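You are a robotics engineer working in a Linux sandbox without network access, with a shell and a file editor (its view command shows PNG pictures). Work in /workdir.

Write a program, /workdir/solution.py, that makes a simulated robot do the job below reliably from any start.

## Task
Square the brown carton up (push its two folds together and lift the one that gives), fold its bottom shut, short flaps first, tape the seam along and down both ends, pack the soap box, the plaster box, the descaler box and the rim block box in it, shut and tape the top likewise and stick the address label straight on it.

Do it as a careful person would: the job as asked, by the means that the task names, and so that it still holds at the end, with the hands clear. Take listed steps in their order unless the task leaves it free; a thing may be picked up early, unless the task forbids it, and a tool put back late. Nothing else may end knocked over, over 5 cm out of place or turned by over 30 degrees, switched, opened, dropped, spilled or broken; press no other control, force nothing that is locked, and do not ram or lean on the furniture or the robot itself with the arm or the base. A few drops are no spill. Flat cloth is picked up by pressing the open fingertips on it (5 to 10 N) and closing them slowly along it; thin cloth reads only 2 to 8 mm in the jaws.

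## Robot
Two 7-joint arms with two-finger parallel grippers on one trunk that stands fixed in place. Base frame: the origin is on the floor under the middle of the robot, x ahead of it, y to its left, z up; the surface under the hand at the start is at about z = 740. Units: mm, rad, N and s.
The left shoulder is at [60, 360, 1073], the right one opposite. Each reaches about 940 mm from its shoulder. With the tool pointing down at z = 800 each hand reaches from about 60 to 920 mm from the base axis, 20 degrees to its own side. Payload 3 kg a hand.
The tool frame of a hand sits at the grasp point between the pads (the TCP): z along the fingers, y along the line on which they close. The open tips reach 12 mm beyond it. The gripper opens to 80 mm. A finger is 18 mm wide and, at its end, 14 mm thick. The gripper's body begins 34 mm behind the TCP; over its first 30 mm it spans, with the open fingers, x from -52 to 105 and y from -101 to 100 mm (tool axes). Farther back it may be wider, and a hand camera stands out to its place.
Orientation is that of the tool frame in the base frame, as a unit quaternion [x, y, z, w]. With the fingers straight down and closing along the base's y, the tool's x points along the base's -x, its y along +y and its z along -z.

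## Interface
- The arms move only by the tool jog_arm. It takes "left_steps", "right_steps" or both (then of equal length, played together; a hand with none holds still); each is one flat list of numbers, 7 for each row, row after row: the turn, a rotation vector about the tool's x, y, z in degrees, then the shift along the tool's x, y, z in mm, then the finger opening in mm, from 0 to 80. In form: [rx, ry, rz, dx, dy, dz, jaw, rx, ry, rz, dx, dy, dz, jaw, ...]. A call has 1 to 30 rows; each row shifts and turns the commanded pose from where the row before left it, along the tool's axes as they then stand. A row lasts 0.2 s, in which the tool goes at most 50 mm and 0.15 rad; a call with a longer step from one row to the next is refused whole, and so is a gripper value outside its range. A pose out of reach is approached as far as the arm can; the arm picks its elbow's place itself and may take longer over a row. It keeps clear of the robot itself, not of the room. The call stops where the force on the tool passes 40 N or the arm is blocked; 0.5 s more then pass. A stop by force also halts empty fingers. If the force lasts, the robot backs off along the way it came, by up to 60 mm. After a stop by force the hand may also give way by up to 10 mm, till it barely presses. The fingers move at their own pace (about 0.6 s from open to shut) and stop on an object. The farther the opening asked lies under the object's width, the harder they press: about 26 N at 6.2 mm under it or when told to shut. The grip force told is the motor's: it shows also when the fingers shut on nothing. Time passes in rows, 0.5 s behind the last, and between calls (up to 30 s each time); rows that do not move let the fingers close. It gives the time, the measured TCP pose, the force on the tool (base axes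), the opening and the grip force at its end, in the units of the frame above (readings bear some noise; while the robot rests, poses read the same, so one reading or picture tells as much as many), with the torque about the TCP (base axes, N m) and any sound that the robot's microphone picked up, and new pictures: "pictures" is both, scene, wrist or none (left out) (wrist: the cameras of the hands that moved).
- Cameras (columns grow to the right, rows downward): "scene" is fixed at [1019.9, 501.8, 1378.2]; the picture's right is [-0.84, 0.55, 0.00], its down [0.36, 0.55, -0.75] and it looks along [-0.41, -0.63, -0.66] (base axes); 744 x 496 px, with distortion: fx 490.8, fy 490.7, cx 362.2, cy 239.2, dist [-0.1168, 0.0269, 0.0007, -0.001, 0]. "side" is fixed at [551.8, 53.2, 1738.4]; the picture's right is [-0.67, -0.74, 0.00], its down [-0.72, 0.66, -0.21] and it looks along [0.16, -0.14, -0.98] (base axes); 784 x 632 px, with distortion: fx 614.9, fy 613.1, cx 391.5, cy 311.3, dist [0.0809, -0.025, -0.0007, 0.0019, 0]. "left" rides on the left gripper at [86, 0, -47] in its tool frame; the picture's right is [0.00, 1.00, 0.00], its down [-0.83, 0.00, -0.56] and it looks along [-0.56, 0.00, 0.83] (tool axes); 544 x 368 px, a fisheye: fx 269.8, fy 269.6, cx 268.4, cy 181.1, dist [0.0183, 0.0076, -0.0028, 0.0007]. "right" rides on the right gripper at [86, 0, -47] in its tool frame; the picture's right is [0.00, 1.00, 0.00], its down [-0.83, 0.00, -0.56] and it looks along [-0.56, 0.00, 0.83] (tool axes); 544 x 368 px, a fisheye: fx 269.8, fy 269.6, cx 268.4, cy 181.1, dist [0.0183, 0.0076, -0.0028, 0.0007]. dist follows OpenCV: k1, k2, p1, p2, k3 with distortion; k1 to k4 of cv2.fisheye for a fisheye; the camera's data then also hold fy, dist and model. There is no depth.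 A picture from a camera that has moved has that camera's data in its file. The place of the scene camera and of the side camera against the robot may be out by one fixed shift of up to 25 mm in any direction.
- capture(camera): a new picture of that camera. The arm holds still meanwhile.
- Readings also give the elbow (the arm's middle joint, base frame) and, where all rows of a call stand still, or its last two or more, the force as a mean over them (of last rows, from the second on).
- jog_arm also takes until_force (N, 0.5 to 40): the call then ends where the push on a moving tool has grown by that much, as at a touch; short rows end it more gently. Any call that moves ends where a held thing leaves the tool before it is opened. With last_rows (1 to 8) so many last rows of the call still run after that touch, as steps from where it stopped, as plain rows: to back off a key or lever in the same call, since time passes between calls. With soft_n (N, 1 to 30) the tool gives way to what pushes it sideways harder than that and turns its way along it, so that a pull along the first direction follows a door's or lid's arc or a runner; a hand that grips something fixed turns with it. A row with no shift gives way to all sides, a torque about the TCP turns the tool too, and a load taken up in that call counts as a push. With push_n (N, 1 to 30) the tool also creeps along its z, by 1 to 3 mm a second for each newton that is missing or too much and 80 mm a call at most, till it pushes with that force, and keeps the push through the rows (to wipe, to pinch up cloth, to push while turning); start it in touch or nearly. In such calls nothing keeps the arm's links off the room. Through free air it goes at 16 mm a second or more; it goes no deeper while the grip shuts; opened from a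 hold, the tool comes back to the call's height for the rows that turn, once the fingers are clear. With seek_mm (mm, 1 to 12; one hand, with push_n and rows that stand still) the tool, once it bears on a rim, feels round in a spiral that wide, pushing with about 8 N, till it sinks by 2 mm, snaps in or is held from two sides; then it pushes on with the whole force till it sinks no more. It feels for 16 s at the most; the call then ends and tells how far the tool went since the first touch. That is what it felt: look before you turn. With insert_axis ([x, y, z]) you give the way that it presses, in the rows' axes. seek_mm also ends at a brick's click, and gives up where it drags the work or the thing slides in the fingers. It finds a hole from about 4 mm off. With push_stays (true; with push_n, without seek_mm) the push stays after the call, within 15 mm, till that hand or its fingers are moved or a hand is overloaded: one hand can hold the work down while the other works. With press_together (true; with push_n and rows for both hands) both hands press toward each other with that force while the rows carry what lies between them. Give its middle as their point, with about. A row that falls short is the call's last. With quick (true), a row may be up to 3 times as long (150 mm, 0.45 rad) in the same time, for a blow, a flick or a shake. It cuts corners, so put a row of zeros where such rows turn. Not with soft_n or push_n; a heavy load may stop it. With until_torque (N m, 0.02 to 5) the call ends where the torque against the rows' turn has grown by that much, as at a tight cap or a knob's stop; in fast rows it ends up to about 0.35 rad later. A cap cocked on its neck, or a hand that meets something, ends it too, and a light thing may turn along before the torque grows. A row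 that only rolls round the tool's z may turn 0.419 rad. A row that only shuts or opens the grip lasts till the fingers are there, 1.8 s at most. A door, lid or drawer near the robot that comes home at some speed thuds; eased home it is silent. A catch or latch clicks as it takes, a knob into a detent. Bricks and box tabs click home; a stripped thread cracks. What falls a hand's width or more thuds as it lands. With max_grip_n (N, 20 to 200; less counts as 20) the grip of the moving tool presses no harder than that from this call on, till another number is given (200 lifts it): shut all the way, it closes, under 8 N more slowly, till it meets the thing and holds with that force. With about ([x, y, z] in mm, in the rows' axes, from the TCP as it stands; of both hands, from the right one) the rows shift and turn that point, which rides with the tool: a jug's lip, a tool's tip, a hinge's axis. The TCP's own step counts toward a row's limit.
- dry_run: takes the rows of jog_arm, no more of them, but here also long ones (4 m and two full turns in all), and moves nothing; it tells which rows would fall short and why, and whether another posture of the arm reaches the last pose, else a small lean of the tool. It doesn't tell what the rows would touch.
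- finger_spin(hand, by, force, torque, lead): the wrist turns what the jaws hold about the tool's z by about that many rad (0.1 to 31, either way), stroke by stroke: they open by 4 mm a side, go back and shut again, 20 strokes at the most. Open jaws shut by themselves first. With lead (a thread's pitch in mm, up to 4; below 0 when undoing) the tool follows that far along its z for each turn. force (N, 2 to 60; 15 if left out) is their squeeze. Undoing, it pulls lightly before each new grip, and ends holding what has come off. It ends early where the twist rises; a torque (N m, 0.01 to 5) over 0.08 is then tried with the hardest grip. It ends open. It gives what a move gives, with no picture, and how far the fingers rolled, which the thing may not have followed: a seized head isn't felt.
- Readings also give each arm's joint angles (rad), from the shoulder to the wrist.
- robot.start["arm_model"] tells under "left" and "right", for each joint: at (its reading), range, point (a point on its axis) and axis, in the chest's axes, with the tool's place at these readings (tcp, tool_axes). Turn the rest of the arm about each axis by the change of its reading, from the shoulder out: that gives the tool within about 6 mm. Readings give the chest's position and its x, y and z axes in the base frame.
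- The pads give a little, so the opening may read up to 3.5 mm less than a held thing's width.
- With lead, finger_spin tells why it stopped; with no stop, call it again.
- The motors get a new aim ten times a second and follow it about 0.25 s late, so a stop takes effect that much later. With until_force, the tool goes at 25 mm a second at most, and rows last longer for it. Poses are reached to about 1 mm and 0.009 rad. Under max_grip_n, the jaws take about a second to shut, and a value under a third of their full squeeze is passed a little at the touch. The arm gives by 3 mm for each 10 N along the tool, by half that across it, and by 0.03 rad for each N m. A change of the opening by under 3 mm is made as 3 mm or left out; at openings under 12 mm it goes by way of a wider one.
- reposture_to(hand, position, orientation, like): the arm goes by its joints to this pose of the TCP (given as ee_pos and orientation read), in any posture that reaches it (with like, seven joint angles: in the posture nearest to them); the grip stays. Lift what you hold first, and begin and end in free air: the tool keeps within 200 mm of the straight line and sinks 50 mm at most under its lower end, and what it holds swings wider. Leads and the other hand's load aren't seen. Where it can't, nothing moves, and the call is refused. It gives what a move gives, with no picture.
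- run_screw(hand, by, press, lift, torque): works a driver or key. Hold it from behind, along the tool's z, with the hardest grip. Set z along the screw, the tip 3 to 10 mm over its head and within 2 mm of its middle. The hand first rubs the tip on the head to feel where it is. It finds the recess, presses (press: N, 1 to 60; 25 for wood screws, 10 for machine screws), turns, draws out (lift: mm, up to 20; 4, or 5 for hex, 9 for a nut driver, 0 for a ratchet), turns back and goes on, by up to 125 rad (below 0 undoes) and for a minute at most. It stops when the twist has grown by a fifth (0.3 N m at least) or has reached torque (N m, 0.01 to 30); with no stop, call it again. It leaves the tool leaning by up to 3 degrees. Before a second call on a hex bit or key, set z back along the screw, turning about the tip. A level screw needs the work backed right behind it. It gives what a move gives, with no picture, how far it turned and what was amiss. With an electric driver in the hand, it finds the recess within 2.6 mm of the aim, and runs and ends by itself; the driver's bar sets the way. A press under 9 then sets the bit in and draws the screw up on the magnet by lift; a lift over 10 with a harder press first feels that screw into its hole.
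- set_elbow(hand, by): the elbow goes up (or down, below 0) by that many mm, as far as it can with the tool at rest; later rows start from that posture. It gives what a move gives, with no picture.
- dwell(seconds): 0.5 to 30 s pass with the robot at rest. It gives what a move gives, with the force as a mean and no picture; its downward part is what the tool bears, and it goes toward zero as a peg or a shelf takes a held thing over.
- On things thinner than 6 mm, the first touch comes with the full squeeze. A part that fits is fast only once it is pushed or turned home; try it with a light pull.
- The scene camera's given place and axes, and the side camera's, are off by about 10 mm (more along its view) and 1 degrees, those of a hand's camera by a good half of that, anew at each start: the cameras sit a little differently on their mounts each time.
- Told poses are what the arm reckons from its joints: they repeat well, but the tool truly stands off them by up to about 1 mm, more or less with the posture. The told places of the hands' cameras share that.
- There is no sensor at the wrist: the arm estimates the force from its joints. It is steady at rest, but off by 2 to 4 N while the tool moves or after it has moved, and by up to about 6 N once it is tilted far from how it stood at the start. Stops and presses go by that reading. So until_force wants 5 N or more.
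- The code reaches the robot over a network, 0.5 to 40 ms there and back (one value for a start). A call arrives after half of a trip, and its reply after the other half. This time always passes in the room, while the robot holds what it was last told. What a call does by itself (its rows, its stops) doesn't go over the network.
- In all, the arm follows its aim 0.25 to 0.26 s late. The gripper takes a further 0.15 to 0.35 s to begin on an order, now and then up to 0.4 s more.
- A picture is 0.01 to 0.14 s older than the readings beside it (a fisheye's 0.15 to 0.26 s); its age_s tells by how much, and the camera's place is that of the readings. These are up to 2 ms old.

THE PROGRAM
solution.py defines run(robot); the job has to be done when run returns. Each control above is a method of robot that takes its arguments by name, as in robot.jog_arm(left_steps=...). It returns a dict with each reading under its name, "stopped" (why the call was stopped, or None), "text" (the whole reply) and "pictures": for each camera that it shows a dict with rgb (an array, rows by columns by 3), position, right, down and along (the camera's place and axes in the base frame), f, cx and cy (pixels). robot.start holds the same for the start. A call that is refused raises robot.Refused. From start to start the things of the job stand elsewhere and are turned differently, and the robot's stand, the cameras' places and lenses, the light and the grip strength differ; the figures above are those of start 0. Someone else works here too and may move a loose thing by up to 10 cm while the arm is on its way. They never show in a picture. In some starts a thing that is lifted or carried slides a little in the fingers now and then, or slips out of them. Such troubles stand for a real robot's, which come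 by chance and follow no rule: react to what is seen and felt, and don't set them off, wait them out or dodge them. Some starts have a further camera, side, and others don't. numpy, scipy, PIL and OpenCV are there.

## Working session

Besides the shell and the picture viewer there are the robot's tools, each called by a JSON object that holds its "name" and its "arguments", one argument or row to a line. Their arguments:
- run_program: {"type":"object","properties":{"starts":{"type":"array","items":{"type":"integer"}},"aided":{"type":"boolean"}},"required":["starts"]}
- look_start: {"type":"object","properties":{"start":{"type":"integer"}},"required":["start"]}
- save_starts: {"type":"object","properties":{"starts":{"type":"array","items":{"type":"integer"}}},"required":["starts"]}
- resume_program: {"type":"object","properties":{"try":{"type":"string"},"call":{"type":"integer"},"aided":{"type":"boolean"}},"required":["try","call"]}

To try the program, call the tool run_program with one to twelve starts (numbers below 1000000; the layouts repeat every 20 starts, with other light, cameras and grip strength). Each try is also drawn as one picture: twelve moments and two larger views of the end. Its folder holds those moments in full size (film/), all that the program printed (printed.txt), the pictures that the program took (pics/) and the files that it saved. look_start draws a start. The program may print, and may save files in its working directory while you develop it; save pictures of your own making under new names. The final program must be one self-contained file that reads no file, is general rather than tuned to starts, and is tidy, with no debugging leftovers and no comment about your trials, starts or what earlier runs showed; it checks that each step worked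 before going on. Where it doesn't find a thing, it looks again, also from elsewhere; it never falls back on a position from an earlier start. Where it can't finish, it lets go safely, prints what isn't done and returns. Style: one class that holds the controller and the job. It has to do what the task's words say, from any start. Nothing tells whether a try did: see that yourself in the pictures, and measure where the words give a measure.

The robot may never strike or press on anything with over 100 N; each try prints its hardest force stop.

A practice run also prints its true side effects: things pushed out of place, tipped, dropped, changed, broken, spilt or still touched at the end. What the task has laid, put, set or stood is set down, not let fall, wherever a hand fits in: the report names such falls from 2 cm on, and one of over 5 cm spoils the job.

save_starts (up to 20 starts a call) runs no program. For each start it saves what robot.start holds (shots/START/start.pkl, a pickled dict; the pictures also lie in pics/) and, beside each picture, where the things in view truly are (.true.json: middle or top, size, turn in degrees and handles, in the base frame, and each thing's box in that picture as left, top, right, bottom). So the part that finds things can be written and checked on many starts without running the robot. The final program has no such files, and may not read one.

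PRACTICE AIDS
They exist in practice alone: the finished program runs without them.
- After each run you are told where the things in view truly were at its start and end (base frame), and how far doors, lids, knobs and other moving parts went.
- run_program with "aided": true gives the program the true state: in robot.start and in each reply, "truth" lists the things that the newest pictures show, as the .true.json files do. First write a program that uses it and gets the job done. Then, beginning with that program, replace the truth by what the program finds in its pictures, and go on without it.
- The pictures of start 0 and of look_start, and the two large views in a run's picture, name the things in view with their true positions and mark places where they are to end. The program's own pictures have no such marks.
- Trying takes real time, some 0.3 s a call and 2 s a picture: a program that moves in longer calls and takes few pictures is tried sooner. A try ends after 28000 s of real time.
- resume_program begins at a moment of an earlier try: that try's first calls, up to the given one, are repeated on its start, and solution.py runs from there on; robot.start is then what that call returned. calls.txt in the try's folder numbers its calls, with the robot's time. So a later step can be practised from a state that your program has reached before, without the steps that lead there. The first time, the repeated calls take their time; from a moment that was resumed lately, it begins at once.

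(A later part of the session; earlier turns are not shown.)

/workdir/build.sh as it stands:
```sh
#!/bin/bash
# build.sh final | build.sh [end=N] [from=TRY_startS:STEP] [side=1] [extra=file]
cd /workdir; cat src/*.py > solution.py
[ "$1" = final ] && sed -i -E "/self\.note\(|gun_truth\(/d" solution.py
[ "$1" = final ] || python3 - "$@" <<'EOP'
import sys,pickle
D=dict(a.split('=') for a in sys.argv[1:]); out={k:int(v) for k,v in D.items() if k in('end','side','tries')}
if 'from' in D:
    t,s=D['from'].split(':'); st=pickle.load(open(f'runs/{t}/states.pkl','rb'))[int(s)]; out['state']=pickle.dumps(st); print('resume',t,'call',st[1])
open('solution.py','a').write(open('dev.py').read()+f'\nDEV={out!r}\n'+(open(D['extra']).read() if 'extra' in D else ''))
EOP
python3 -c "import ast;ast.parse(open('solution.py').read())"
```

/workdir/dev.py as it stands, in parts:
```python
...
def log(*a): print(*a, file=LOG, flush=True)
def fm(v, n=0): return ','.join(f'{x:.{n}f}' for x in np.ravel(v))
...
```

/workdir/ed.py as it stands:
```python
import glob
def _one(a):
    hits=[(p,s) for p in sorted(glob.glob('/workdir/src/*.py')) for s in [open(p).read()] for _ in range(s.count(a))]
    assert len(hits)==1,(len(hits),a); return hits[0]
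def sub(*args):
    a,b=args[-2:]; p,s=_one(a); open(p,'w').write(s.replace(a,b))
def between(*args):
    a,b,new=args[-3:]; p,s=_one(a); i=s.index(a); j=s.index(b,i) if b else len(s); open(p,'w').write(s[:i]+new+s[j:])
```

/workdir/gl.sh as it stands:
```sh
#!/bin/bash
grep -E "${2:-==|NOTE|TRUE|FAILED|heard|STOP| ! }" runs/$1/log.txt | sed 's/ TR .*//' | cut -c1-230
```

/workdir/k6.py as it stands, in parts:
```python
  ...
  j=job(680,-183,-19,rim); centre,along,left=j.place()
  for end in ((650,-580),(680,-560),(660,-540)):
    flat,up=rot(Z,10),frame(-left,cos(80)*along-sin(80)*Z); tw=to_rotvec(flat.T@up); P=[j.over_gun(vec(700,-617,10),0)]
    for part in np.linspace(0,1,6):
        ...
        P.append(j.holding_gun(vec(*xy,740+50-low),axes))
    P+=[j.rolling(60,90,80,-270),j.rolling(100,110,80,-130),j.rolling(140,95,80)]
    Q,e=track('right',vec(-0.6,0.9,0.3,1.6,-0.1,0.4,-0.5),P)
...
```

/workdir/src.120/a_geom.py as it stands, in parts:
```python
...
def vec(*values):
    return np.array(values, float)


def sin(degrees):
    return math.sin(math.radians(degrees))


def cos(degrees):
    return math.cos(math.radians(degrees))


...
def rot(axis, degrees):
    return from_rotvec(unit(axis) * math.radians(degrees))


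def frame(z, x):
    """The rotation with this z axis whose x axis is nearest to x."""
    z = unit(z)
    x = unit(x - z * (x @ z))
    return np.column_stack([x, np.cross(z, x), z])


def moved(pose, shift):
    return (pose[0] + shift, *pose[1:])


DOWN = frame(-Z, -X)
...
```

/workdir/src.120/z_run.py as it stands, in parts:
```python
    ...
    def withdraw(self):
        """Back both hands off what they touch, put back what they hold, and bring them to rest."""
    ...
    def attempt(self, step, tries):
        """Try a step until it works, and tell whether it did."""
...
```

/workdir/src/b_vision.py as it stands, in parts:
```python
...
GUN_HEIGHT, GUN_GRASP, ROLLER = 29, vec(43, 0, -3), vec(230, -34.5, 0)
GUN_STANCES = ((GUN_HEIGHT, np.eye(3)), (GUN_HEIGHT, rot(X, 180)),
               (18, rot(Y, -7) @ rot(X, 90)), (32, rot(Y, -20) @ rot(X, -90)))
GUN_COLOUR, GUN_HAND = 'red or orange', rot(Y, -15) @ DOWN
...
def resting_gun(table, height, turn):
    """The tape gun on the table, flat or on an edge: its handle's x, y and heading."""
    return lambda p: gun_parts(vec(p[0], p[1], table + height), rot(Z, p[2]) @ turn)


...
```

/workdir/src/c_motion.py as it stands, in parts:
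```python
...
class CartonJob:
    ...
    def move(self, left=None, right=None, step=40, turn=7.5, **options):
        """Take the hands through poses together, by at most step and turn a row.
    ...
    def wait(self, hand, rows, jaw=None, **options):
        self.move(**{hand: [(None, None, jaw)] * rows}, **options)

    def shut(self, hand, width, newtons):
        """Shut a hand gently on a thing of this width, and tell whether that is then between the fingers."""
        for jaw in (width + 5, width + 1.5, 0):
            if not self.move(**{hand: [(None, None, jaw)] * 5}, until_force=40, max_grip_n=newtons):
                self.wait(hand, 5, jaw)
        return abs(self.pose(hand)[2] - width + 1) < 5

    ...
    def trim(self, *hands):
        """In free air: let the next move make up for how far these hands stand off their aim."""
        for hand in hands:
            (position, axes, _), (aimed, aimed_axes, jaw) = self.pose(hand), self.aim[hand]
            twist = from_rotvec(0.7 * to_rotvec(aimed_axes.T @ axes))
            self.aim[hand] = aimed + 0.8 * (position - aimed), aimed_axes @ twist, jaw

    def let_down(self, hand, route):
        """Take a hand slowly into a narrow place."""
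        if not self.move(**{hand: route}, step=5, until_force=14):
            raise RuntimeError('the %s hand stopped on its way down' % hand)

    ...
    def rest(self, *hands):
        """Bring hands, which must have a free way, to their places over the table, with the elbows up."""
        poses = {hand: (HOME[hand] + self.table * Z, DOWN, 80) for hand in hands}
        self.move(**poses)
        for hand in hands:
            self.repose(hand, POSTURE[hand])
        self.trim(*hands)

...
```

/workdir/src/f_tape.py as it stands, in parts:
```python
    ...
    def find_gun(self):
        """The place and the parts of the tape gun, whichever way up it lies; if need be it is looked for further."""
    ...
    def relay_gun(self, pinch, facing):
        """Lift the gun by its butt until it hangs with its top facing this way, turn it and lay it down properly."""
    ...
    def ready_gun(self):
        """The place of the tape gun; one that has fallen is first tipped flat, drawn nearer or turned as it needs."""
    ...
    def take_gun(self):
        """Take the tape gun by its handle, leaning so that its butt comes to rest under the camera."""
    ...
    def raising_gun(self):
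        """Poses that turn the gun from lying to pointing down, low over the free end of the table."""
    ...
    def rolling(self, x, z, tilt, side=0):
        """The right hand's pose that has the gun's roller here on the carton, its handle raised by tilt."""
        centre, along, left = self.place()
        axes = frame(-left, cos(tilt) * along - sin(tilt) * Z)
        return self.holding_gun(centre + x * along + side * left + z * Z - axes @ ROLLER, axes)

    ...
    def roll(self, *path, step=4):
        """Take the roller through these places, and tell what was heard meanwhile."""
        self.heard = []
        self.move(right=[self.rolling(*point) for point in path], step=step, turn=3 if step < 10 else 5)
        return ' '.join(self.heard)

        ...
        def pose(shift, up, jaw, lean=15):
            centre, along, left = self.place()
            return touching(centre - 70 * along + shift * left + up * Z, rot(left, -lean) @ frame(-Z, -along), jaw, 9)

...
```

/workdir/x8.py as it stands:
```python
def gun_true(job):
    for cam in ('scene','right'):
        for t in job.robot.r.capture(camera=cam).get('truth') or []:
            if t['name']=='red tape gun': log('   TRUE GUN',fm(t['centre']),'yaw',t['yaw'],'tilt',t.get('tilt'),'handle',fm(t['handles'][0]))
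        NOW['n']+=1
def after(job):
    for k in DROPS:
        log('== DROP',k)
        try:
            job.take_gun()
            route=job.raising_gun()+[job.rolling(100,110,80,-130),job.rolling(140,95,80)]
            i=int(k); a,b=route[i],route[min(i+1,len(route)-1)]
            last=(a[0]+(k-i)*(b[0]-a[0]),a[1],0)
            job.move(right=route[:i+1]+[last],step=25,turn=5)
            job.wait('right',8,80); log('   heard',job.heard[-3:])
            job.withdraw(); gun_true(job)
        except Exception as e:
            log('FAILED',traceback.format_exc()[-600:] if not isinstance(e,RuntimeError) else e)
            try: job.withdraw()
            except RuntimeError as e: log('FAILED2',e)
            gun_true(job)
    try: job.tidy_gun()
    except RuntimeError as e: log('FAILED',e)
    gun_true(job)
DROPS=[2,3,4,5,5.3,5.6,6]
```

View /workdir/v/a.png

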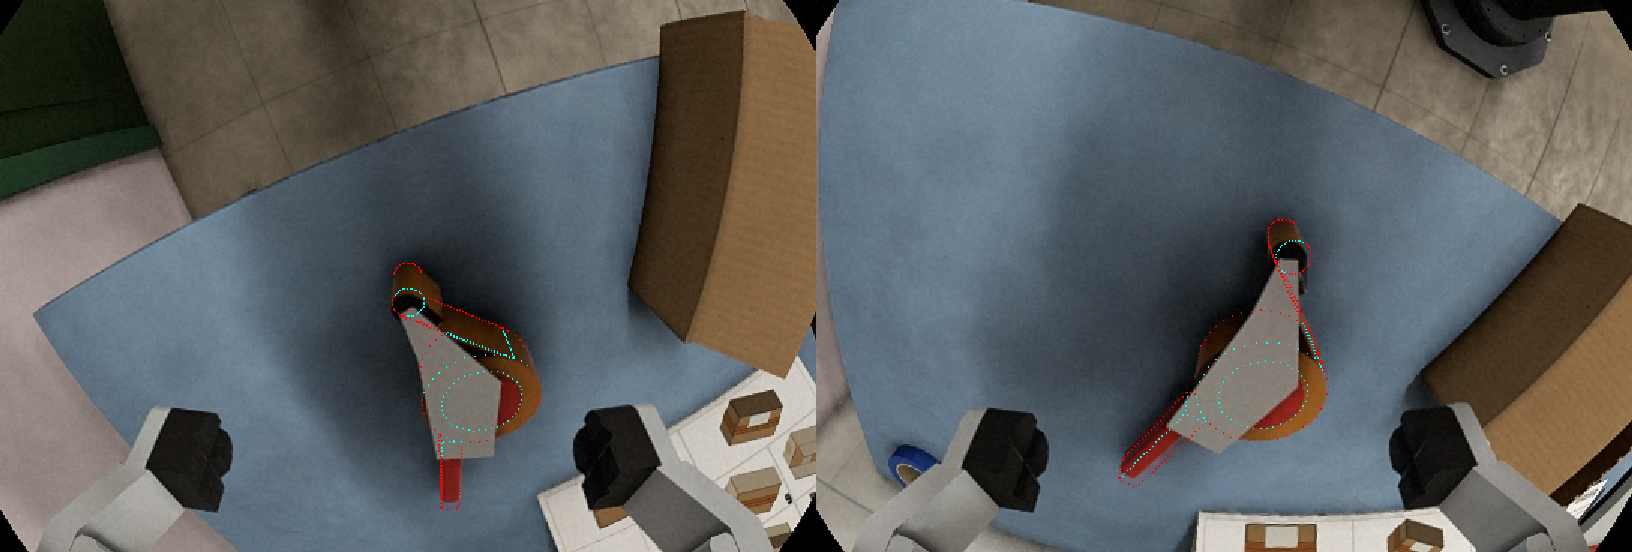

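```bash
cd /workdir; cat > /tmp/e4.py <<'EOF'
import sys; sys.path.insert(0,'/workdir')
from ed import sub, between
sub("((720, -440, 360, 30, -15), (620, -660, 280, -45, -10))","((740, -440, 360, 15, 5), (720, -620, 300, -30, 15))")
sub("            if share > 0.5:\n                return place, parts","            if share > 0.4:\n                return place, parts")
sub("np.array([entry[:2] for entry in found]) * (1, 100)","[100 * entry[1] for entry in found]")
sub("frame(-left, cos(80) * along - sin(80) * Z))\n        poses","frame(-left, cos(55) * along - sin(55) * Z))\n        poses")
sub("((680, -585) - start)","((650, -570) - start)")
sub('"""Poses that turn the gun from lying to pointing down, low over the free end of the table."""','"""Poses that turn the gun from lying flat to the way it works, low over the free end of the table."""')
sub("        self.roll((100, 110, 80, -130), (140, 95, 80), step=25)\n","        self.roll((110, 110, 55, -130), (140, 95, 80), step=35)\n")
EOF
python3 /tmp/e4.py; sed -i 's/job.rolling(100,110,80,-130)/job.rolling(110,110,55,-130)/; s/^DROPS=.*/DROPS=[5,5.3,5.6,6]/' x8.py; cat >> x8.py <<'EOF'
_after=after
def after(job):
    # lay the gun upside down on purpose
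    job.gun_hold = GUN_HAND.T @ -GUN_GRASP, GUN_HAND.T
    place,parts=job.find_gun(); job.gun_place=place; _,h,ax=parts[0]
    job.relay_gun((h-52*ax[:,0],rot(Z,place[2])@DOWN,60),-ax[:,0]); job.rest('right')
    _after(job)
EOF
sed -i 's/^def gun_true(job):/def gun_true(job):\n    return/' x8.py
sed -i 's/(650,-580),(680,-560),(660,-540)/(650,-570),/; s/cos(80)\*along-sin(80)/cos(55)*along-sin(55)/; s/j.rolling(60,90,80,-270),j.rolling(100,110,80,-130)/j.rolling(110,110,55,-130)/' k6.py; python3 k6.py; ./build.sh from=120_start300:4 end=4 extra=x8.py
```

```text
928 (650, -570) err 0.0
   [ 742. -610.  766.] roller [ 932. -611.  769.] handlow 12 reach 608 [-0.6  0.9  0.3  1.6 -0.1  0.4 -0.5] 0.8
   [ 742. -610.  812.] roller [ 932. -611.  815.] handlow 58 reach 601 [-0.6  0.8  0.3  1.6 -0.1  0.5 -0.5] 0.9
   [ 732. -608.  845.] roller [ 916. -649.  817.] handlow 88 reach 622 [-0.7  0.8  0.4  1.5  0.1  0.8 -0.4] 0.9
   [ 720. -605.  885.] roller [ 885. -670.  816.] handlow 115 reach 638 [-0.8  0.8  0.4  1.4  0.3  1.1 -0.3] 0.89
   [ 706. -598.  924.] roller [ 843. -670.  813.] handlow 127 reach 639 [-0.9  0.8  0.5  1.4  0.5  1.3 -0.1] 0.9
   [ 690. -589.  955.] roller [ 795. -647.  808.] handlow 144 reach 620 [-1.   0.8  0.5  1.5  0.7  1.3  0.1] 0.95
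   [ 674. -575.  975.] roller [ 748. -604.  802.] handlow 161 reach 583 [-1.1  0.7  0.6  1.7  1.   1.3  0.3] 1.01
   [ 668. -313. 1211.] roller [ 742. -342. 1038.] handlow 397 reach 504 [-1.1 -0.   0.9  2.1  1.5  1.2  0.5] 0.97
   [ 815. -226. 1213.] roller [ 812. -229. 1023.] handlow 429 reach 635 [-0.6  0.6  0.9  1.5  1.   0.9  1.3] 0.82
842 (650, -570) err 0.0
   [ 742. -610.  766.] roller [ 932. -611.  769.] handlow 12 reach 608 [-0.6  0.9  0.3  1.6 -0.1  0.4 -0.5] 0.8
   [ 742. -610.  812.] roller [ 932. -611.  815.] handlow 58 reach 601 [-0.6  0.8  0.3  1.6 -0.1  0.5 -0.5] 0.9
   [ 732. -608.  845.] roller [ 916. -649.  817.] handlow 88 reach 622 [-0.7  0.8  0.4  1.5  0.1  0.8 -0.4] 0.9
   [ 720. -605.  885.] roller [ 885. -670.  816.] handlow 115 reach 638 [-0.8  0.8  0.4  1.4  0.3  1.1 -0.3] 0.89
   [ 706. -598.  924.] roller [ 843. -670.  813.] handlow 127 reach 639 [-0.9  0.8  0.5  1.4  0.5  1.3 -0.1] 0.9
   [ 690. -589.  955.] roller [ 795. -647.  808.] handlow 144 reach 620 [-1.   0.8  0.5  1.5  0.7  1.3  0.1] 0.95
   [ 674. -575.  975.] roller [ 748. -604.  802.] handlow 161 reach 583 [-1.1  0.7  0.6  1.7  1.   1.3  0.3] 1.01
   [ 668. -313. 1125.] roller [ 742. -342.  952.] handlow 311 reach 486 [-1.1  0.1  0.9  2.1  1.5  1.1  0.3] 0.9
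   [ 815. -226. 1127.] roller [ 812. -229.  937.] handlow 343 reach 620 [-0.6  0.7  0.8  1.5  1.1  0.9  1.1] 1.0
resume 120_start300 call 86
```

{"name": "resume_program", "arguments": {
  "try": "120_start300",
  "call": 86,
  "aided": true
}}

```text
start 300: the program ran to its end; ended at 328 s after 76 calls; force stops 0; side effects: supplies gun on the floor; picture: runs/122_start300/film.png
truly, at the start (base frame, mm): brown carton middle [680.0, -180.0, 742.0], turned -81.0 degrees; soap box middle [728.0, 57.0, 755.0], turned -89.0 degrees; brown carton inside top [636.0, -187.0, 828.0], turned -81.0 degrees; plaster box middle [777.0, 214.0, 753.0], turned -114.0 degrees; descaler box middle [619.0, 26.0, 757.0], turned -101.0 degrees; rim block box middle [644.0, 204.0, 756.0], turned -86.0 degrees; address label middle [892.0, 103.0, 815.0], turned -102.0 degrees; brown carton back bottom flap middle [614.0, -363.0, 752.0], turned to 0.0 degrees (shut 90.0, open 0.0); brown carton back wall middle [707.0, -348.0, 752.0], turned to 178.0 degrees (shut 90.0, open 0.0); brown carton front bottom flap middle [588.0, -195.0, 742.0], turned to 0.0 degrees (shut 90.0, open 0.0); brown carton left bottom flap middle [586.0, -160.0, 749.0], turned to 0.0 degrees (shut 90.0, open 0.0); brown carton left wall middle [675.0, -146.0, 749.0], turned to 2.0 degrees (shut 90.0, open 0.0); brown carton back top flap middle [800.0, -333.0, 752.0], turned to 0.0 degrees (shut 90.0, open 0.0); brown carton front top flap middle [773.0, -166.0, 742.0], turned to 0.0 degrees (shut 90.0, open 0.0); brown carton left top flap middle [763.0, -131.0, 749.0], turned to 0.0 degrees (shut 90.0, open 0.0); red tape gun middle [784.0, -586.0, 769.0], turned 10.0 degrees
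truly, at the end (base frame, mm): brown carton middle [717.0, -104.0, 876.0], turned 158.0 degrees; soap box middle [728.0, 57.0, 755.0], turned -89.0 degrees; brown carton inside top [684.0, -184.0, 921.0], turned 158.0 degrees; plaster box middle [777.0, 214.0, 753.0], turned -114.0 degrees; descaler box middle [663.0, 74.0, 757.0], turned -101.0 degrees; rim block box middle [644.0, 204.0, 756.0], turned -86.0 degrees; address label middle [892.0, 103.0, 815.0], turned -102.0 degrees; brown carton front bottom flap middle [707.0, -128.0, 961.0], turned to 37.9 degrees (shut 90.0, open 0.0); brown carton right bottom flap middle [608.0, -154.0, 924.0], turned to 88.7 degrees (shut 90.0, open 0.0); brown carton right wall middle [569.0, -137.0, 876.0], turned to 87.7 degrees (shut 90.0, open 0.0); brown carton back bottom flap middle [657.0, -234.0, 958.0], turned to 43.6 degrees (shut 90.0, open 0.0); brown carton right top flap middle [570.0, -137.0, 787.0], turned to 1.3 degrees (shut 90.0, open 0.0); brown carton front top flap middle [717.0, -104.0, 783.0], turned to 0.7 degrees (shut 90.0, open 0.0); brown carton left bottom flap middle [755.0, -211.0, 924.0], turned to 88.6 degrees (shut 90.0, open 0.0); brown carton back wall middle [645.0, -262.0, 876.0], turned to 92.3 degrees (shut 90.0, open 0.0); brown carton left wall middle [794.0, -229.0, 876.0], turned to 87.7 degrees (shut 90.0, open 0.0)
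truly, parts that move: brown carton back bottom flap turns from 90 (shut) to 0 (open) degrees: 0 at the start, 0 to 43.6 on the way, 43.6 at the end; brown carton back wall turns from 90 (shut) to 0 (open) degrees: 178 at the start, 92.3 to 178 on the way, 92.3 at the end; brown carton front bottom flap turns from 90 (shut) to 0 (open) degrees: 0 at the start, 0 to 37.9 on the way, 37.9 at the end; brown carton left bottom flap turns from 90 (shut) to 0 (open) degrees: 0 at the start, 0 to 88.6 on the way, 88.6 at the end; brown carton left wall turns from 90 (shut) to 0 (open) degrees: 2 at the start, 2 to 87.7 on the way, 87.7 at the end; brown carton back top flap turns from 90 (shut) to 0 (open) degrees: 0 at the start, 0 to 1.3 on the way, 1.3 at the end; brown carton front top flap turns from 90 (shut) to 0 (open) degrees: 0 at the start, 0 to 0.7 on the way, 0.7 at the end; brown carton left top flap turns from 90 (shut) to 0 (open) degrees: 0 at the start, 0 to 0 on the way, 0 at the end
```

```bash
cd /workdir; ./gl.sh 122_start300 . | grep -v "find_gun\|rest:\|repose\|withdraw" | head -50
```

```text
  NOTE gun 81.1,31.5,27.5,30.1,22.6,17.8,19.9,16.9 701.4,-619.1,10.0 0.0,0.0,1.0
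[91] 202s relay_gun:1034 |r 650,-628,969 F-2,-1,-1 w60 q-0.6,0.4,0.2,1.8,-0.1,1.0,-0.5
[92] 209s let_down:638 |r 650,-629,819 F-2,2,-2 w60 q-0.6,0.7,0.2,1.8,-0.2,0.7,-0.5
[93] 209s let_down:638 |r 650,-629,814 F-2,1,-1 w60 q-0.6,0.7,0.2,1.8,-0.2,0.7,-0.5
[94] 212s let_down:638 |r 650,-628,770 F-1,-0,-1 w60 q-0.6,0.8,0.2,1.8,-0.2,0.6,-0.5
[95] 214s shut:622 |r 650,-628,770 F-1,-0,-1 w28 q-0.6,0.8,0.2,1.8,-0.2,0.6,-0.5
[96] 216s shut:622 |r 650,-628,770 F-1,-0,-1 w25 q-0.6,0.8,0.2,1.8,-0.2,0.6,-0.5
[97] 217s shut:622 |r 650,-628,770 F-1,1,-1 w22 q-0.6,0.8,0.2,1.8,-0.2,0.6,-0.5
[98] 224s relay_gun:1041 |r 770,-469,1075 F-2,-1,-4 w22 q-0.3,0.6,0.3,1.3,-0.1,1.3,-0.0
[99] 230s relay_gun:1041 |r 771,-470,1075 F-2,-1,-5 w22 q-0.1,0.6,-0.0,1.3,0.0,1.3,1.9
[100] 234s relay_gun:1043 |r 771,-469,1015 F-0,-0,-5 w22 q-0.1,0.6,-0.0,1.4,0.0,1.2,1.9
  NOTE hanging 274.8
[101] 241s relay_gun:1046 |r 641,-691,940 F-3,-1,-0 w22 q-0.4,0.5,-0.1,1.7,0.1,1.0,1.6
[102] 245s relay_gun:1046 |r 611,-747,772 F0,1,2 w22 q-0.5,0.8,-0.1,1.7,0.1,0.7,1.4
[103] 248s relay_gun:1049 |r 610,-747,772 F-1,-2,-0 w60 q-0.5,0.8,-0.1,1.7,0.1,0.7,1.4 ! heard: thud
[104] 249s relay_gun:1050 |r 611,-746,969 F0,-0,-1 w60 q-0.5,0.5,-0.2,1.7,0.1,1.0,1.4
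== DROP 5
  NOTE gun 
  NOTE gun 
FAILED the tape gun is not to be seen
== DROP 5.3
  NOTE gun 
  NOTE gun 
FAILED the tape gun is not to be seen
== DROP 5.6
  NOTE gun 
  NOTE gun 
FAILED the tape gun is not to be seen
== DROP 6
  NOTE gun 
  NOTE gun 
FAILED the tape gun is not to be seen
  NOTE gun 
  NOTE gun 
FAILED the tape gun is not to be seen
```

View /workdir/runs/122_start300/film.png

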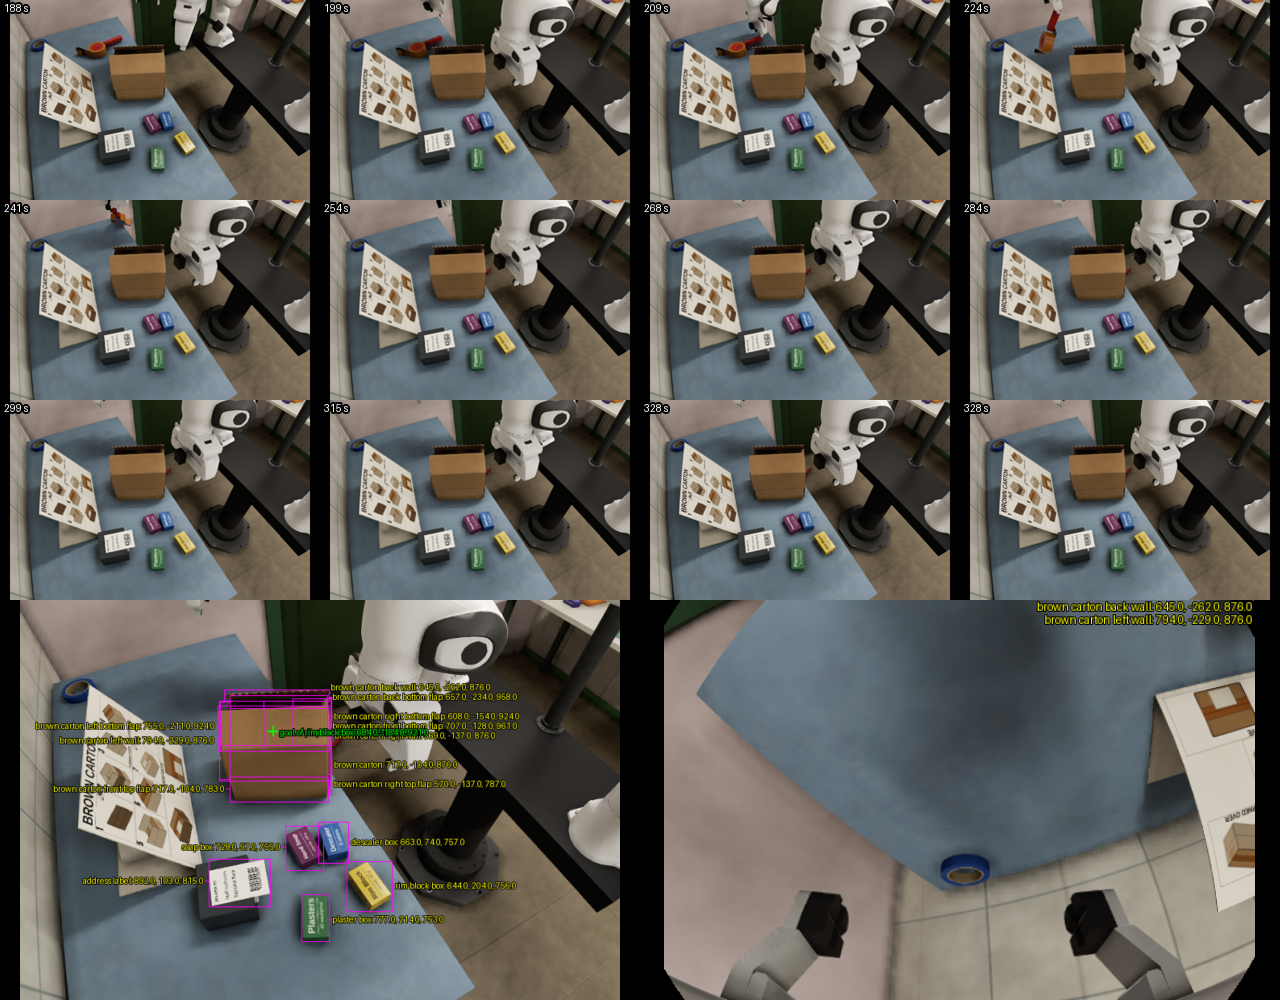

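```bash
cd /workdir; cat > /tmp/e5.py <<'EOF'
import sys; sys.path.insert(0,'/workdir')
from ed import sub, between
between('    def relay_gun(self, pinch, facing):','    def ready_gun','''    def relay_gun(self, pinch, facing):
        """Lift the gun by its butt until it hangs with its top facing this way, turn it and lay it down properly."""
        def laying(angle):
            butt = nose + 297 * (cos(angle) * Z - sin(angle) * ahead) + GUN_HEIGHT * sin(angle) * Z
            return butt, rot(np.cross(ahead, Z), min(45, 0.7 * (90 - angle))) @ hands[-1]

        nose, ahead, (x, y, _) = vec(780, -480, self.table), rot(Z, 60) @ X, -pinch[1][:, 0]
        yaws = np.linspace(math.degrees(math.atan2(y, x)), 60 - 180 * (facing @ pinch[1][:, 0] > 0), 4)
        hands = [rot(Z, yaw) @ DOWN for yaw in yaws]
        self.move(right=moved(pinch, 200 * Z))
        self.let_down('right', moved(pinch, 45 * Z))
        self.trim('right')
        self.let_down('right', pinch)
        try:
            if not self.shut('right', 23, 200):
                raise RuntimeError('the butt of the tape gun is not between the fingers')
            self.move(right=[(pinch[0] + 60 * Z,), ((3 * pinch[0] + nose) / 4 + 210 * Z,)]
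                      + [(nose + 330 * Z, axes) for axes in hands] + [moved(laying(0), 30 * Z)], step=15, turn=5)
            self.move(right=[laying(angle) for angle in range(10, 91, 10)], step=12)
        finally:
            self.wait('right', 3, 60)
        self.move(right=moved(self.aim['right'], 200 * Z))

''')
EOF
python3 /tmp/e5.py; python3 -c "
exec(open('src/a_geom.py').read())
ahead=rot(Z,60)@X; print(rot(np.cross(ahead,Z),45)@-Z)"; ./build.sh from=120_start300:4 end=4 extra=x8.py
```

```text
[ 0.35355339  0.61237244 -0.70710678]
resume 120_start300 call 86
```

{"name": "resume_program", "arguments": {
  "try": "120_start300",
  "call": 86,
  "aided": true
}}

```text
start 300: the program crashed; ended at 221 s after 13 calls; force stops 0; side effects: none; picture: runs/123_start300/film.png
truly, at the start (base frame, mm): brown carton middle [680.0, -180.0, 742.0], turned -81.0 degrees; soap box middle [728.0, 57.0, 755.0], turned -89.0 degrees; brown carton inside top [636.0, -187.0, 828.0], turned -81.0 degrees; plaster box middle [777.0, 214.0, 753.0], turned -114.0 degrees; descaler box middle [619.0, 26.0, 757.0], turned -101.0 degrees; rim block box middle [644.0, 204.0, 756.0], turned -86.0 degrees; address label middle [892.0, 103.0, 815.0], turned -102.0 degrees; brown carton back bottom flap middle [614.0, -363.0, 752.0], turned to 0.0 degrees (shut 90.0, open 0.0); brown carton back wall middle [707.0, -348.0, 752.0], turned to 178.0 degrees (shut 90.0, open 0.0); brown carton front bottom flap middle [588.0, -195.0, 742.0], turned to 0.0 degrees (shut 90.0, open 0.0); brown carton left bottom flap middle [586.0, -160.0, 749.0], turned to 0.0 degrees (shut 90.0, open 0.0); brown carton left wall middle [675.0, -146.0, 749.0], turned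 to 2.0 degrees (shut 90.0, open 0.0); brown carton back top flap middle [800.0, -333.0, 752.0], turned to 0.0 degrees (shut 90.0, open 0.0); brown carton front top flap middle [773.0, -166.0, 742.0], turned to 0.0 degrees (shut 90.0, open 0.0); brown carton left top flap middle [763.0, -131.0, 749.0], turned to 0.0 degrees (shut 90.0, open 0.0); red tape gun middle [784.0, -586.0, 769.0], turned 10.0 degrees
truly, at the end (base frame, mm): brown carton middle [717.0, -104.0, 876.0], turned 158.0 degrees; soap box middle [728.0, 57.0, 755.0], turned -89.0 degrees; brown carton inside top [684.0, -184.0, 921.0], turned 158.0 degrees; plaster box middle [777.0, 214.0, 753.0], turned -114.0 degrees; descaler box middle [663.0, 74.0, 757.0], turned -101.0 degrees; rim block box middle [644.0, 204.0, 756.0], turned -86.0 degrees; address label middle [892.0, 103.0, 815.0], turned -102.0 degrees; red tape gun middle [768.0, -588.0, 769.0], turned 2.0 degrees; brown carton front bottom flap middle [707.0, -128.0, 961.0], turned to 37.9 degrees (shut 90.0, open 0.0); brown carton right bottom flap middle [608.0, -154.0, 924.0], turned to 88.7 degrees (shut 90.0, open 0.0); brown carton right wall middle [569.0, -137.0, 876.0], turned to 87.7 degrees (shut 90.0, open 0.0); brown carton back bottom flap middle [657.0, -234.0, 958.0], turned to 43.6 degrees (shut 90.0, open 0.0); brown carton back wall middle [645.0, -262.0, 876.0], turned to 92.3 degrees (shut 90.0, open 0.0); brown carton right top flap middle [570.0, -137.0, 787.0], turned to 1.3 degrees (shut 90.0, open 0.0); brown carton front top flap middle [717.0, -104.0, 783.0], turned to 0.7 degrees (shut 90.0, open 0.0); brown carton left bottom flap middle [755.0, -211.0, 924.0], turned to 88.6 degrees (shut 90.0, open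 0.0)
truly, parts that move: brown carton back bottom flap turns from 90 (shut) to 0 (open) degrees: 0 at the start, 0 to 43.6 on the way, 43.6 at the end; brown carton back wall turns from 90 (shut) to 0 (open) degrees: 178 at the start, 92.3 to 178 on the way, 92.3 at the end; brown carton front bottom flap turns from 90 (shut) to 0 (open) degrees: 0 at the start, 0 to 37.9 on the way, 37.9 at the end; brown carton left bottom flap turns from 90 (shut) to 0 (open) degrees: 0 at the start, 0 to 88.6 on the way, 88.6 at the end; brown carton left wall turns from 90 (shut) to 0 (open) degrees: 2 at the start, 2 to 87.7 on the way, 87.7 at the end; brown carton back top flap turns from 90 (shut) to 0 (open) degrees: 0 at the start, 0 to 1.3 on the way, 1.3 at the end; brown carton front top flap turns from 90 (shut) to 0 (open) degrees: 0 at the start, 0 to 0.7 on the way, 0.7 at the end; brown carton left top flap turns from 90 (shut) to 0 (open) degrees: 0 at the start, 0 to 0 on the way, 0 at the end
Traceback (most recent call last):
  File "solution.py", line 1752, in run
    if 'after' in globals(): after(job)
                             ~~~~~^^^^^
  File "solution.py", line 1787, in after
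    job.relay_gun((h-52*ax[:,0],rot(Z,place[2])@DOWN,60),-ax[:,0]); job.rest('right')
    ~~~~~~~~~~~~~^^^^^^^^^^^^^^^^^^^^^^^^^^^^^^^^^^^^^^^^^^^^^^^^^
  File "solution.py", line 1045, in relay_gun
    self.move(right=[(pinch[0] + 60 * Z,), ((3 * pinch[0] + nose) / 4 + 210 * Z,)]
    ~~~~~~~~~^^^^^^^^^^^^^^^^^^^^^^^^^^^^^^^^^^^^^^^^^^^^^^^^^^^^^^^^^^^^^^^^^^^^^
  File "solution.py", line 594, in move
    return all(self.play({hand: path[first:first + 31] for hand, path in paths.items()}, options)
  File "solution.py", line 594, in <genexpr>
    return all(self.play({hand: path[first:first + 31] for hand, path in paths.items()}, options)
               ~~~~~~~~~^^^^^^^^^^^^^^^^^^^^^^^^^^^^^^^^^^^^^^^^^^^^^^^^^^^^^^^^^^^^^^^^^^^^^^^^^
  File "solution.py", line 610, in play
    raise RuntimeError(stopped)
RuntimeError: stopped in row 9 (right hand): the held thing left the tool; the commanded pose is now the measured one
```

```bash
cd /workdir; ./gl.sh 123_start300 . | tail -5; cat > x8.py <<'EOF'
def after(job):
    def flip():
        job.gun_hold = GUN_HAND.T @ -GUN_GRASP, GUN_HAND.T
        place=job.ready_gun(); job.gun_place=vec(701,-619,10); _,h,ax=resting_gun(740,*GUN_STANCES[0])(place)[0]
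        job.relay_gun((h-52*ax[:,0],rot(Z,place[2])@DOWN,60),-ax[:,0]); job.rest('right')
    def drop():
        job.take_gun()
        route=job.raising_gun()+[job.rolling(110,110,55,-130),job.rolling(140,95,80)]
        i=int(k); a,b=route[i],route[min(i+1,len(route)-1)]
        last=(a[0]+(k-i)*(b[0]-a[0]),a[1],0)
        job.move(right=route[:i+1]+[last],step=25,turn=5)
        job.wait('right',8,80); log('   dropped at',fm(job.pose('right')[0])); job.withdraw()
    job.review=lambda:0
    for k in DROPS:
        log('== DROP',k)
        if not job.attempt(drop if k else flip,3): return
    job.attempt(job.tidy_gun,3)
DROPS=[0,5,5.3,5.6,6]
EOF
./build.sh from=120_start305:4 end=4 extra=x8.py
```

```text
[95] 214s shut:622 |r 650,-628,769 F-1,0,-1 w28 q-0.6,0.8,0.2,1.8,-0.2,0.6,-0.5
[96] 216s shut:622 |r 650,-628,769 F-1,0,-1 w25 q-0.6,0.8,0.2,1.8,-0.2,0.6,-0.5
[97] 217s shut:622 |r 650,-628,769 F-1,0,0 w22 q-0.6,0.8,0.2,1.8,-0.2,0.6,-0.5
[98] 220s relay_gun:1045 STOP:stopped in row 9 (right hand): the held thing left the tool; the commanded pose is now the measured one |r 665,-612,891 F-1,0,-1 w0 q-0.6,0.5,0.2,1.8,-0.2,0.8,-0.5
[99] 221s relay_gun:1049 |r 665,-612,892 F-1,0,-1 w60 q-0.6,0.5,0.2,1.8,-0.2,0.8,-0.5
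resume 120_start305 call 86
```

{"name": "resume_program", "arguments": {
  "try": "120_start305",
  "call": 86,
  "aided": true
}}

```text
start 305: the program ran to its end; ended at 857 s after 273 calls; force stops 0; side effects: none; picture: runs/124_start305/film.png
truly, at the start (base frame, mm): brown carton middle [751.0, -165.0, 742.0], turned -107.0 degrees; soap box middle [765.0, 46.0, 755.0], turned -81.0 degrees; brown carton inside top [708.0, -152.0, 828.0], turned -107.0 degrees; plaster box middle [757.0, 210.0, 753.0], turned -95.0 degrees; descaler box middle [644.0, 52.0, 757.0], turned -124.0 degrees; rim block box middle [666.0, 182.0, 756.0], turned -79.0 degrees; address label middle [883.0, 73.0, 815.0], turned -61.0 degrees; brown carton back bottom flap middle [612.0, -300.0, 752.0], turned to 0.0 degrees (shut 90.0, open 0.0); brown carton right bottom flap middle [605.0, -334.0, 745.0], turned to -0.0 degrees (shut 90.0, open 0.0); brown carton front bottom flap middle [661.0, -137.0, 742.0], turned to 0.0 degrees (shut 90.0, open 0.0); brown carton left bottom flap middle [675.0, -105.0, 749.0], turned to 0.0 degrees (shut 90.0, open 0.0); brown carton back wall middle [702.0, -327.0, 752.0], turned to 178.0 degrees (shut 90.0, open 0.0); brown carton right wall middle [691.0, -361.0, 745.0], turned to 2.0 degrees (shut 90.0, open 0.0); brown carton left wall middle [761.0, -131.0, 749.0], turned to 2.0 degrees (shut 90.0, open 0.0); brown carton back top flap middle [791.0, -354.0, 752.0], turned to 0.0 degrees (shut 90.0, open 0.0); brown carton right top flap middle [777.0, -387.0, 745.0], turned to -0.0 degrees (shut 90.0, open 0.0)
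truly, at the end (base frame, mm): brown carton middle [719.0, -97.0, 876.0], turned 158.0 degrees; soap box middle [765.0, 46.0, 755.0], turned -81.0 degrees; brown carton inside top [686.0, -177.0, 921.0], turned 158.0 degrees; plaster box middle [757.0, 210.0, 753.0], turned -95.0 degrees; descaler box middle [644.0, 52.0, 757.0], turned -124.0 degrees; rim block box middle [666.0, 182.0, 756.0], turned -79.0 degrees; address label middle [883.0, 73.0, 815.0], turned -61.0 degrees; brown carton back bottom flap middle [659.0, -228.0, 958.0], turned to 43.4 degrees (shut 90.0, open 0.0); brown carton back wall middle [648.0, -255.0, 876.0], turned to 92.3 degrees (shut 90.0, open 0.0); brown carton front bottom flap middle [710.0, -120.0, 963.0], turned to 34.7 degrees (shut 90.0, open 0.0); brown carton right bottom flap middle [610.0, -148.0, 924.0], turned to 88.7 degrees (shut 90.0, open 0.0); brown carton right wall middle [570.0, -131.0, 876.0], turned to 87.7 degrees (shut 90.0, open 0.0); brown carton left bottom flap middle [757.0, -204.0, 924.0], turned to 88.6 degrees (shut 90.0, open 0.0); brown carton back top flap middle [648.0, -255.0, 783.0], turned to 1.2 degrees (shut 90.0, open 0.0); brown carton left wall middle [796.0, -222.0, 876.0], turned to 87.7 degrees (shut 90.0, open 0.0); brown carton right top flap middle [571.0, -131.0, 787.0], turned to 1.3 degrees (shut 90.0, open 0.0)
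truly, parts that move: brown carton back bottom flap turns from 90 (shut) to 0 (open) degrees: 0 at the start, -0.5 to 88.2 on the way, 43.4 at the end; brown carton right bottom flap turns from 90 (shut) to 0 (open) degrees: -0 at the start, -0.1 to 138.2 on the way, 88.7 at the end; brown carton front bottom flap turns from 90 (shut) to 0 (open) degrees: 0 at the start, 0 to 85.6 on the way, 34.7 at the end; brown carton left bottom flap turns from 90 (shut) to 0 (open) degrees: 0 at the start, 0 to 129.5 on the way, 88.6 at the end; brown carton back wall turns from 90 (shut) to 0 (open) degrees: 178 at the start, 53.2 to 178 on the way, 92.3 at the end; brown carton right wall turns from 90 (shut) to 0 (open) degrees: 2 at the start, 2 to 126.8 on the way, 87.7 at the end; brown carton left wall turns from 90 (shut) to 0 (open) degrees: 2 at the start, 2 to 126.8 on the way, 87.7 at the end; brown carton back top flap turns from 90 (shut) to 0 (open) degrees: 0 at the start, -1.3 to 1.2 on the way, 1.2 at the end
Trouble: the tape gun does not come to lie ready
Trouble: the tape gun does not come to lie ready
Trouble: the tape gun does not come to lie ready
```

```bash
cd /workdir; ./gl.sh 124_start305 "==|NOTE|FAILED|heard|STOP| ! |dropped|stroke|relay_gun:104|return_gun" | head -70
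```

```text
== DROP 0
  NOTE gun 80.2,30.0,26.6,28.8,22.5,17.6,15.5,16.7 698.9,-617.3,9.9 0.0,0.0,1.0
[98] 222s relay_gun:1045 |r 779,-480,1069 F-2,-2,-3 w22 q-0.3,0.6,0.2,1.2,-0.1,1.4,-0.0
[99] 228s relay_gun:1045 |r 780,-479,1068 F1,1,-4 w22 q-0.3,0.5,0.1,1.4,0.5,1.1,1.6
[100] 230s relay_gun:1045 |r 780,-481,1066 F0,-1,-5 w22 q-0.5,0.5,0.2,1.5,0.8,1.1,1.4
[101] 236s relay_gun:1047 |r 651,-704,914 F0,1,0 w22 q-0.6,0.6,-0.0,1.6,0.5,1.0,1.2
[102] 240s relay_gun:1047 |r 631,-738,770 F-0,1,1 w22 q-0.4,0.9,-0.2,1.6,0.2,0.7,1.4
[103] 241s relay_gun:1049 |r 631,-738,770 F1,2,0 w60 q-0.4,0.9,-0.2,1.6,0.2,0.7,1.4
== DROP 5
  NOTE gun 20.1,26.1,47.6,32.0,39.5,27.2,15.4,17.0 654.8,-675.8,57.8 0.0,0.0,-1.0
[117] 278s relay_gun:1045 |r 772,-491,1063 F-1,-0,-4 w22 q-0.3,0.6,0.2,1.2,-0.1,1.3,-1.1
[118] 284s relay_gun:1045 |r 780,-480,1070 F0,-0,-4 w22 q-0.0,0.6,-0.2,1.2,0.1,1.3,1.3
[119] 288s relay_gun:1045 |r 780,-480,1067 F0,2,-5 w22 q-0.3,0.5,-0.0,1.5,0.9,1.1,1.4
[120] 294s relay_gun:1047 |r 651,-703,914 F1,2,0 w22 q-0.4,0.6,-0.2,1.6,0.6,1.0,1.1
[121] 298s relay_gun:1047 |r 632,-737,769 F1,-2,-2 w22 q-0.3,0.9,-0.4,1.6,0.4,0.7,1.3
[122] 300s relay_gun:1049 |r 632,-737,769 F0,-1,-1 w60 q-0.3,0.9,-0.4,1.6,0.4,0.7,1.3
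  NOTE gun 70.4,28.4,23.2,36.0,15.6,27.2,21.6,21.3 665.2,-681.9,61.0 0.0,0.0,1.0
   dropped at 674,-577,974
== DROP 5.3
  NOTE gun 
  NOTE gun 10.7,12.9,8.2,9.8,29.5,19.5,79.3,13.4 964.6,-688.4,157.8 0.3,-0.9,0.0
  NOTE leaning 20.0 0.5,0.0,-0.9 -0.9,0.0,-0.5
[151] 355s stroke:651 |r 856,-625,1058 F-3,-1,0 w0 q-0.5,0.8,0.2,1.2,0.1,0.7,-0.4
[154] 365s stroke:655 STOP:stopped in row 4 (right hand): the force on the tool changed by as much as was asked; the commanded pose now l |r 856,-625,870 F-1,2,2 w0 q-0.5,1.0,0.2,1.2,0.1,0.4,-0.5
[155] 370s stroke:657 |r 886,-551,839 F-1,2,0 w0 q-0.3,1.1,0.2,1.2,0.0,0.4,-0.3
[156] 371s stroke:658 |r 885,-551,1059 F0,-0,-1 w0 q-0.3,0.8,0.1,1.1,0.0,0.7,-0.3
  NOTE gun 
  NOTE gun 10.4,14.7,10.7,10.3,24.3,16.5,73.5,10.0 969.3,-685.2,160.0 0.3,-0.9,0.0
  NOTE leaning 20.0 0.5,0.0,-0.9 -0.9,0.0,-0.5
[166] 388s stroke:651 |r 859,-625,1058 F-0,0,-1 w0 q-0.5,0.8,0.2,1.1,0.1,0.8,-0.4
[169] 399s stroke:655 STOP:stopped in row 4 (right hand): the force on the tool changed by as much as was asked; the commanded pose now l |r 859,-625,870 F-1,-1,-0 w0 q-0.5,1.0,0.2,1.2,0.1,0.4,-0.5
[170] 403s stroke:657 |r 886,-551,840 F0,-1,1 w0 q-0.3,1.1,0.1,1.2,0.0,0.4,-0.3
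[171] 405s stroke:658 |r 884,-552,1060 F1,-0,-1 w0 q-0.3,0.8,0.1,1.1,0.0,0.7,-0.3
  NOTE gun 
  NOTE gun 10.3,14.4,9.2,13.4,14.0,17.0,56.3,10.7 981.8,-687.0,162.1 0.3,-0.9,0.0
  NOTE leaning 20.0 0.7,0.0,-0.7 -0.7,0.0,-0.7
[181] 422s stroke:651 |r 867,-632,1058 F-1,0,-2 w0 q-0.6,0.8,0.3,1.3,0.1,0.4,-0.5
[184] 433s stroke:655 STOP:stopped in row 7 (right hand): the force on the tool changed by as much as was asked; the commanded pose now l |r 866,-632,863 F-1,-2,0 w0 q-0.6,1.1,0.3,1.3,0.1,0.2,-0.6
[185] 438s stroke:657 |r 890,-557,832 F-2,1,-0 w0 q-0.4,1.1,0.3,1.2,0.1,0.1,-0.5
[186] 439s stroke:658 |r 890,-557,1052 F-1,1,-2 w0 q-0.4,0.7,0.2,1.3,0.1,0.4,-0.4
  NOTE gun 68.9,34.8,17.3,37.3,16.7,28.1,16.4,26.8 1001.1,-634.6,152.7 0.0,0.0,1.0
  NOTE leaning 20.0 0.5,0.0,-0.9 -0.9,0.0,-0.5
[192] 450s stroke:651 |r 865,-601,1008 F-2,-0,-1 w0 q-0.4,0.8,0.1,1.2,0.1,0.6,-0.4
[195] 461s stroke:655 STOP:stopped in row 5 (right hand): the force on the tool changed by as much as was asked; the commanded pose now l |r 865,-600,812 F-0,2,1 w0 q-0.4,1.1,0.2,1.2,0.1,0.4,-0.5
[196] 467s stroke:657 |r 721,-600,811 F1,-0,2 w0 q-0.7,0.8,0.3,1.9,0.2,0.0,-0.6
[197] 468s stroke:657 |r 706,-601,811 F2,-0,-0 w0 q-0.7,0.7,0.4,2.0,0.1,-0.0,-0.6
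[198] 470s stroke:658 |r 706,-600,1031 F-1,1,0 w0 q-0.7,0.3,0.4,2.0,0.2,0.4,-0.6
  NOTE gun 67.6,36.4,15.2,38.8,14.6,29.0,25.0,25.0 1000.2,-637.1,152.0 0.0,0.0,1.0
  NOTE leaning 20.0 0.5,0.0,-0.9 -0.9,0.0,-0.5
[205] 482s stroke:651 |r 865,-600,1006 F-1,-0,-1 w0 q-0.6,0.8,0.4,1.2,-0.1,0.6,-0.3
[208] 493s stroke:655 STOP:stopped in row 6 (right hand): the force on the tool changed by as much as was asked; the commanded pose now l |r 865,-601,811 F-0,0,2 w0 q-0.5,1.1,0.3,1.2,-0.1,0.4,-0.3
[209] 499s stroke:657 |r 720,-598,811 F1,2,2 w0 q-0.7,0.8,0.4,1.9,-0.1,0.0,-0.4
[210] 500s stroke:657 |r 706,-599,811 F1,0,0 w0 q-0.8,0.8,0.4,2.0,-0.2,-0.0,-0.4
[211] 502s stroke:658 |r 706,-598,1030 F-0,1,-2 w0 q-1.0,0.3,0.6,2.0,0.0,0.4,-0.4
  NOTE TROUBLE the tape gun does not come to lie ready
  NOTE gun 68.0,34.8,20.5,38.2,15.5,29.7,22.7,21.9 1001.5,-634.9,152.6 0.0,0.0,1.0
  NOTE leaning 20.0 0.5,0.0,-0.9 -0.9,0.0,-0.5
[223] 520s stroke:651 |r 866,-600,1007 F-1,1,1 w0 q-0.7,0.9,0.5,1.2,-0.3,0.7,-0.2
[226] 530s stroke:655 STOP:stopped in row 7 (right hand): the force on the tool changed by as much as was asked; the commanded pose now l |r 865,-600,811 F-0,2,1 w0 q-0.6,1.2,0.4,1.2,-0.4,0.4,-0.2
[227] 537s stroke:657 |r 722,-600,810 F0,1,1 w0 q-0.8,0.8,0.4,1.9,-0.4,0.0,-0.2
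[228] 538s stroke:657 |r 707,-600,811 F2,-1,-1 w0 q-0.8,0.8,0.4,1.9,-0.4,0.0,-0.2
[229] 540s stroke:658 |r 706,-601,1030 F2,-0,-1 w0 q-1.2,0.4,0.9,2.0,-0.2,0.4,-0.3
  NOTE gun 71.2,34.8,16.7,40.3,14.0,28.1,20.3,22.4 1001.7,-634.7,152.6 0.0,0.0,1.0
  NOTE leaning 20.0 0.5,0.0,-0.9 -0.9,0.0,-0.5
[236] 552s stroke:651 |r 867,-600,1007 F-1,-0,-1 w0 q-0.8,0.9,0.7,1.2,-0.6,0.7,-0.1
[239] 563s stroke:655 STOP:stopped in row 7 (right hand): the force on the tool changed by as much as was asked; the commanded pose now l |r 866,-600,812 F0,1,-1 w0 q-0.7,1.2,0.6,1.1,-0.6,0.4,-0.1
[240] 570s stroke:657 |r 722,-600,811 F1,1,-2 w0 q-0.9,0.9,0.5,1.8,-0.7,0.1,0.1
[241] 571s stroke:657 |r 707,-600,811 F2,0,-2 w0 q-0.9,0.8,0.5,1.9,-0.7,0.1,0.1
[242] 572s stroke:658 |r 706,-600,1031 F-1,-1,-3 w0 q-1.3,0.5,1.0,2.0,-0.5,0.4,-0.1
  NOTE gun 70.1,34.8,15.5,38.8,14.9,26.9,17.8,19.4 1002.4,-634.7,152.6 0.0,0.0,1.0
```

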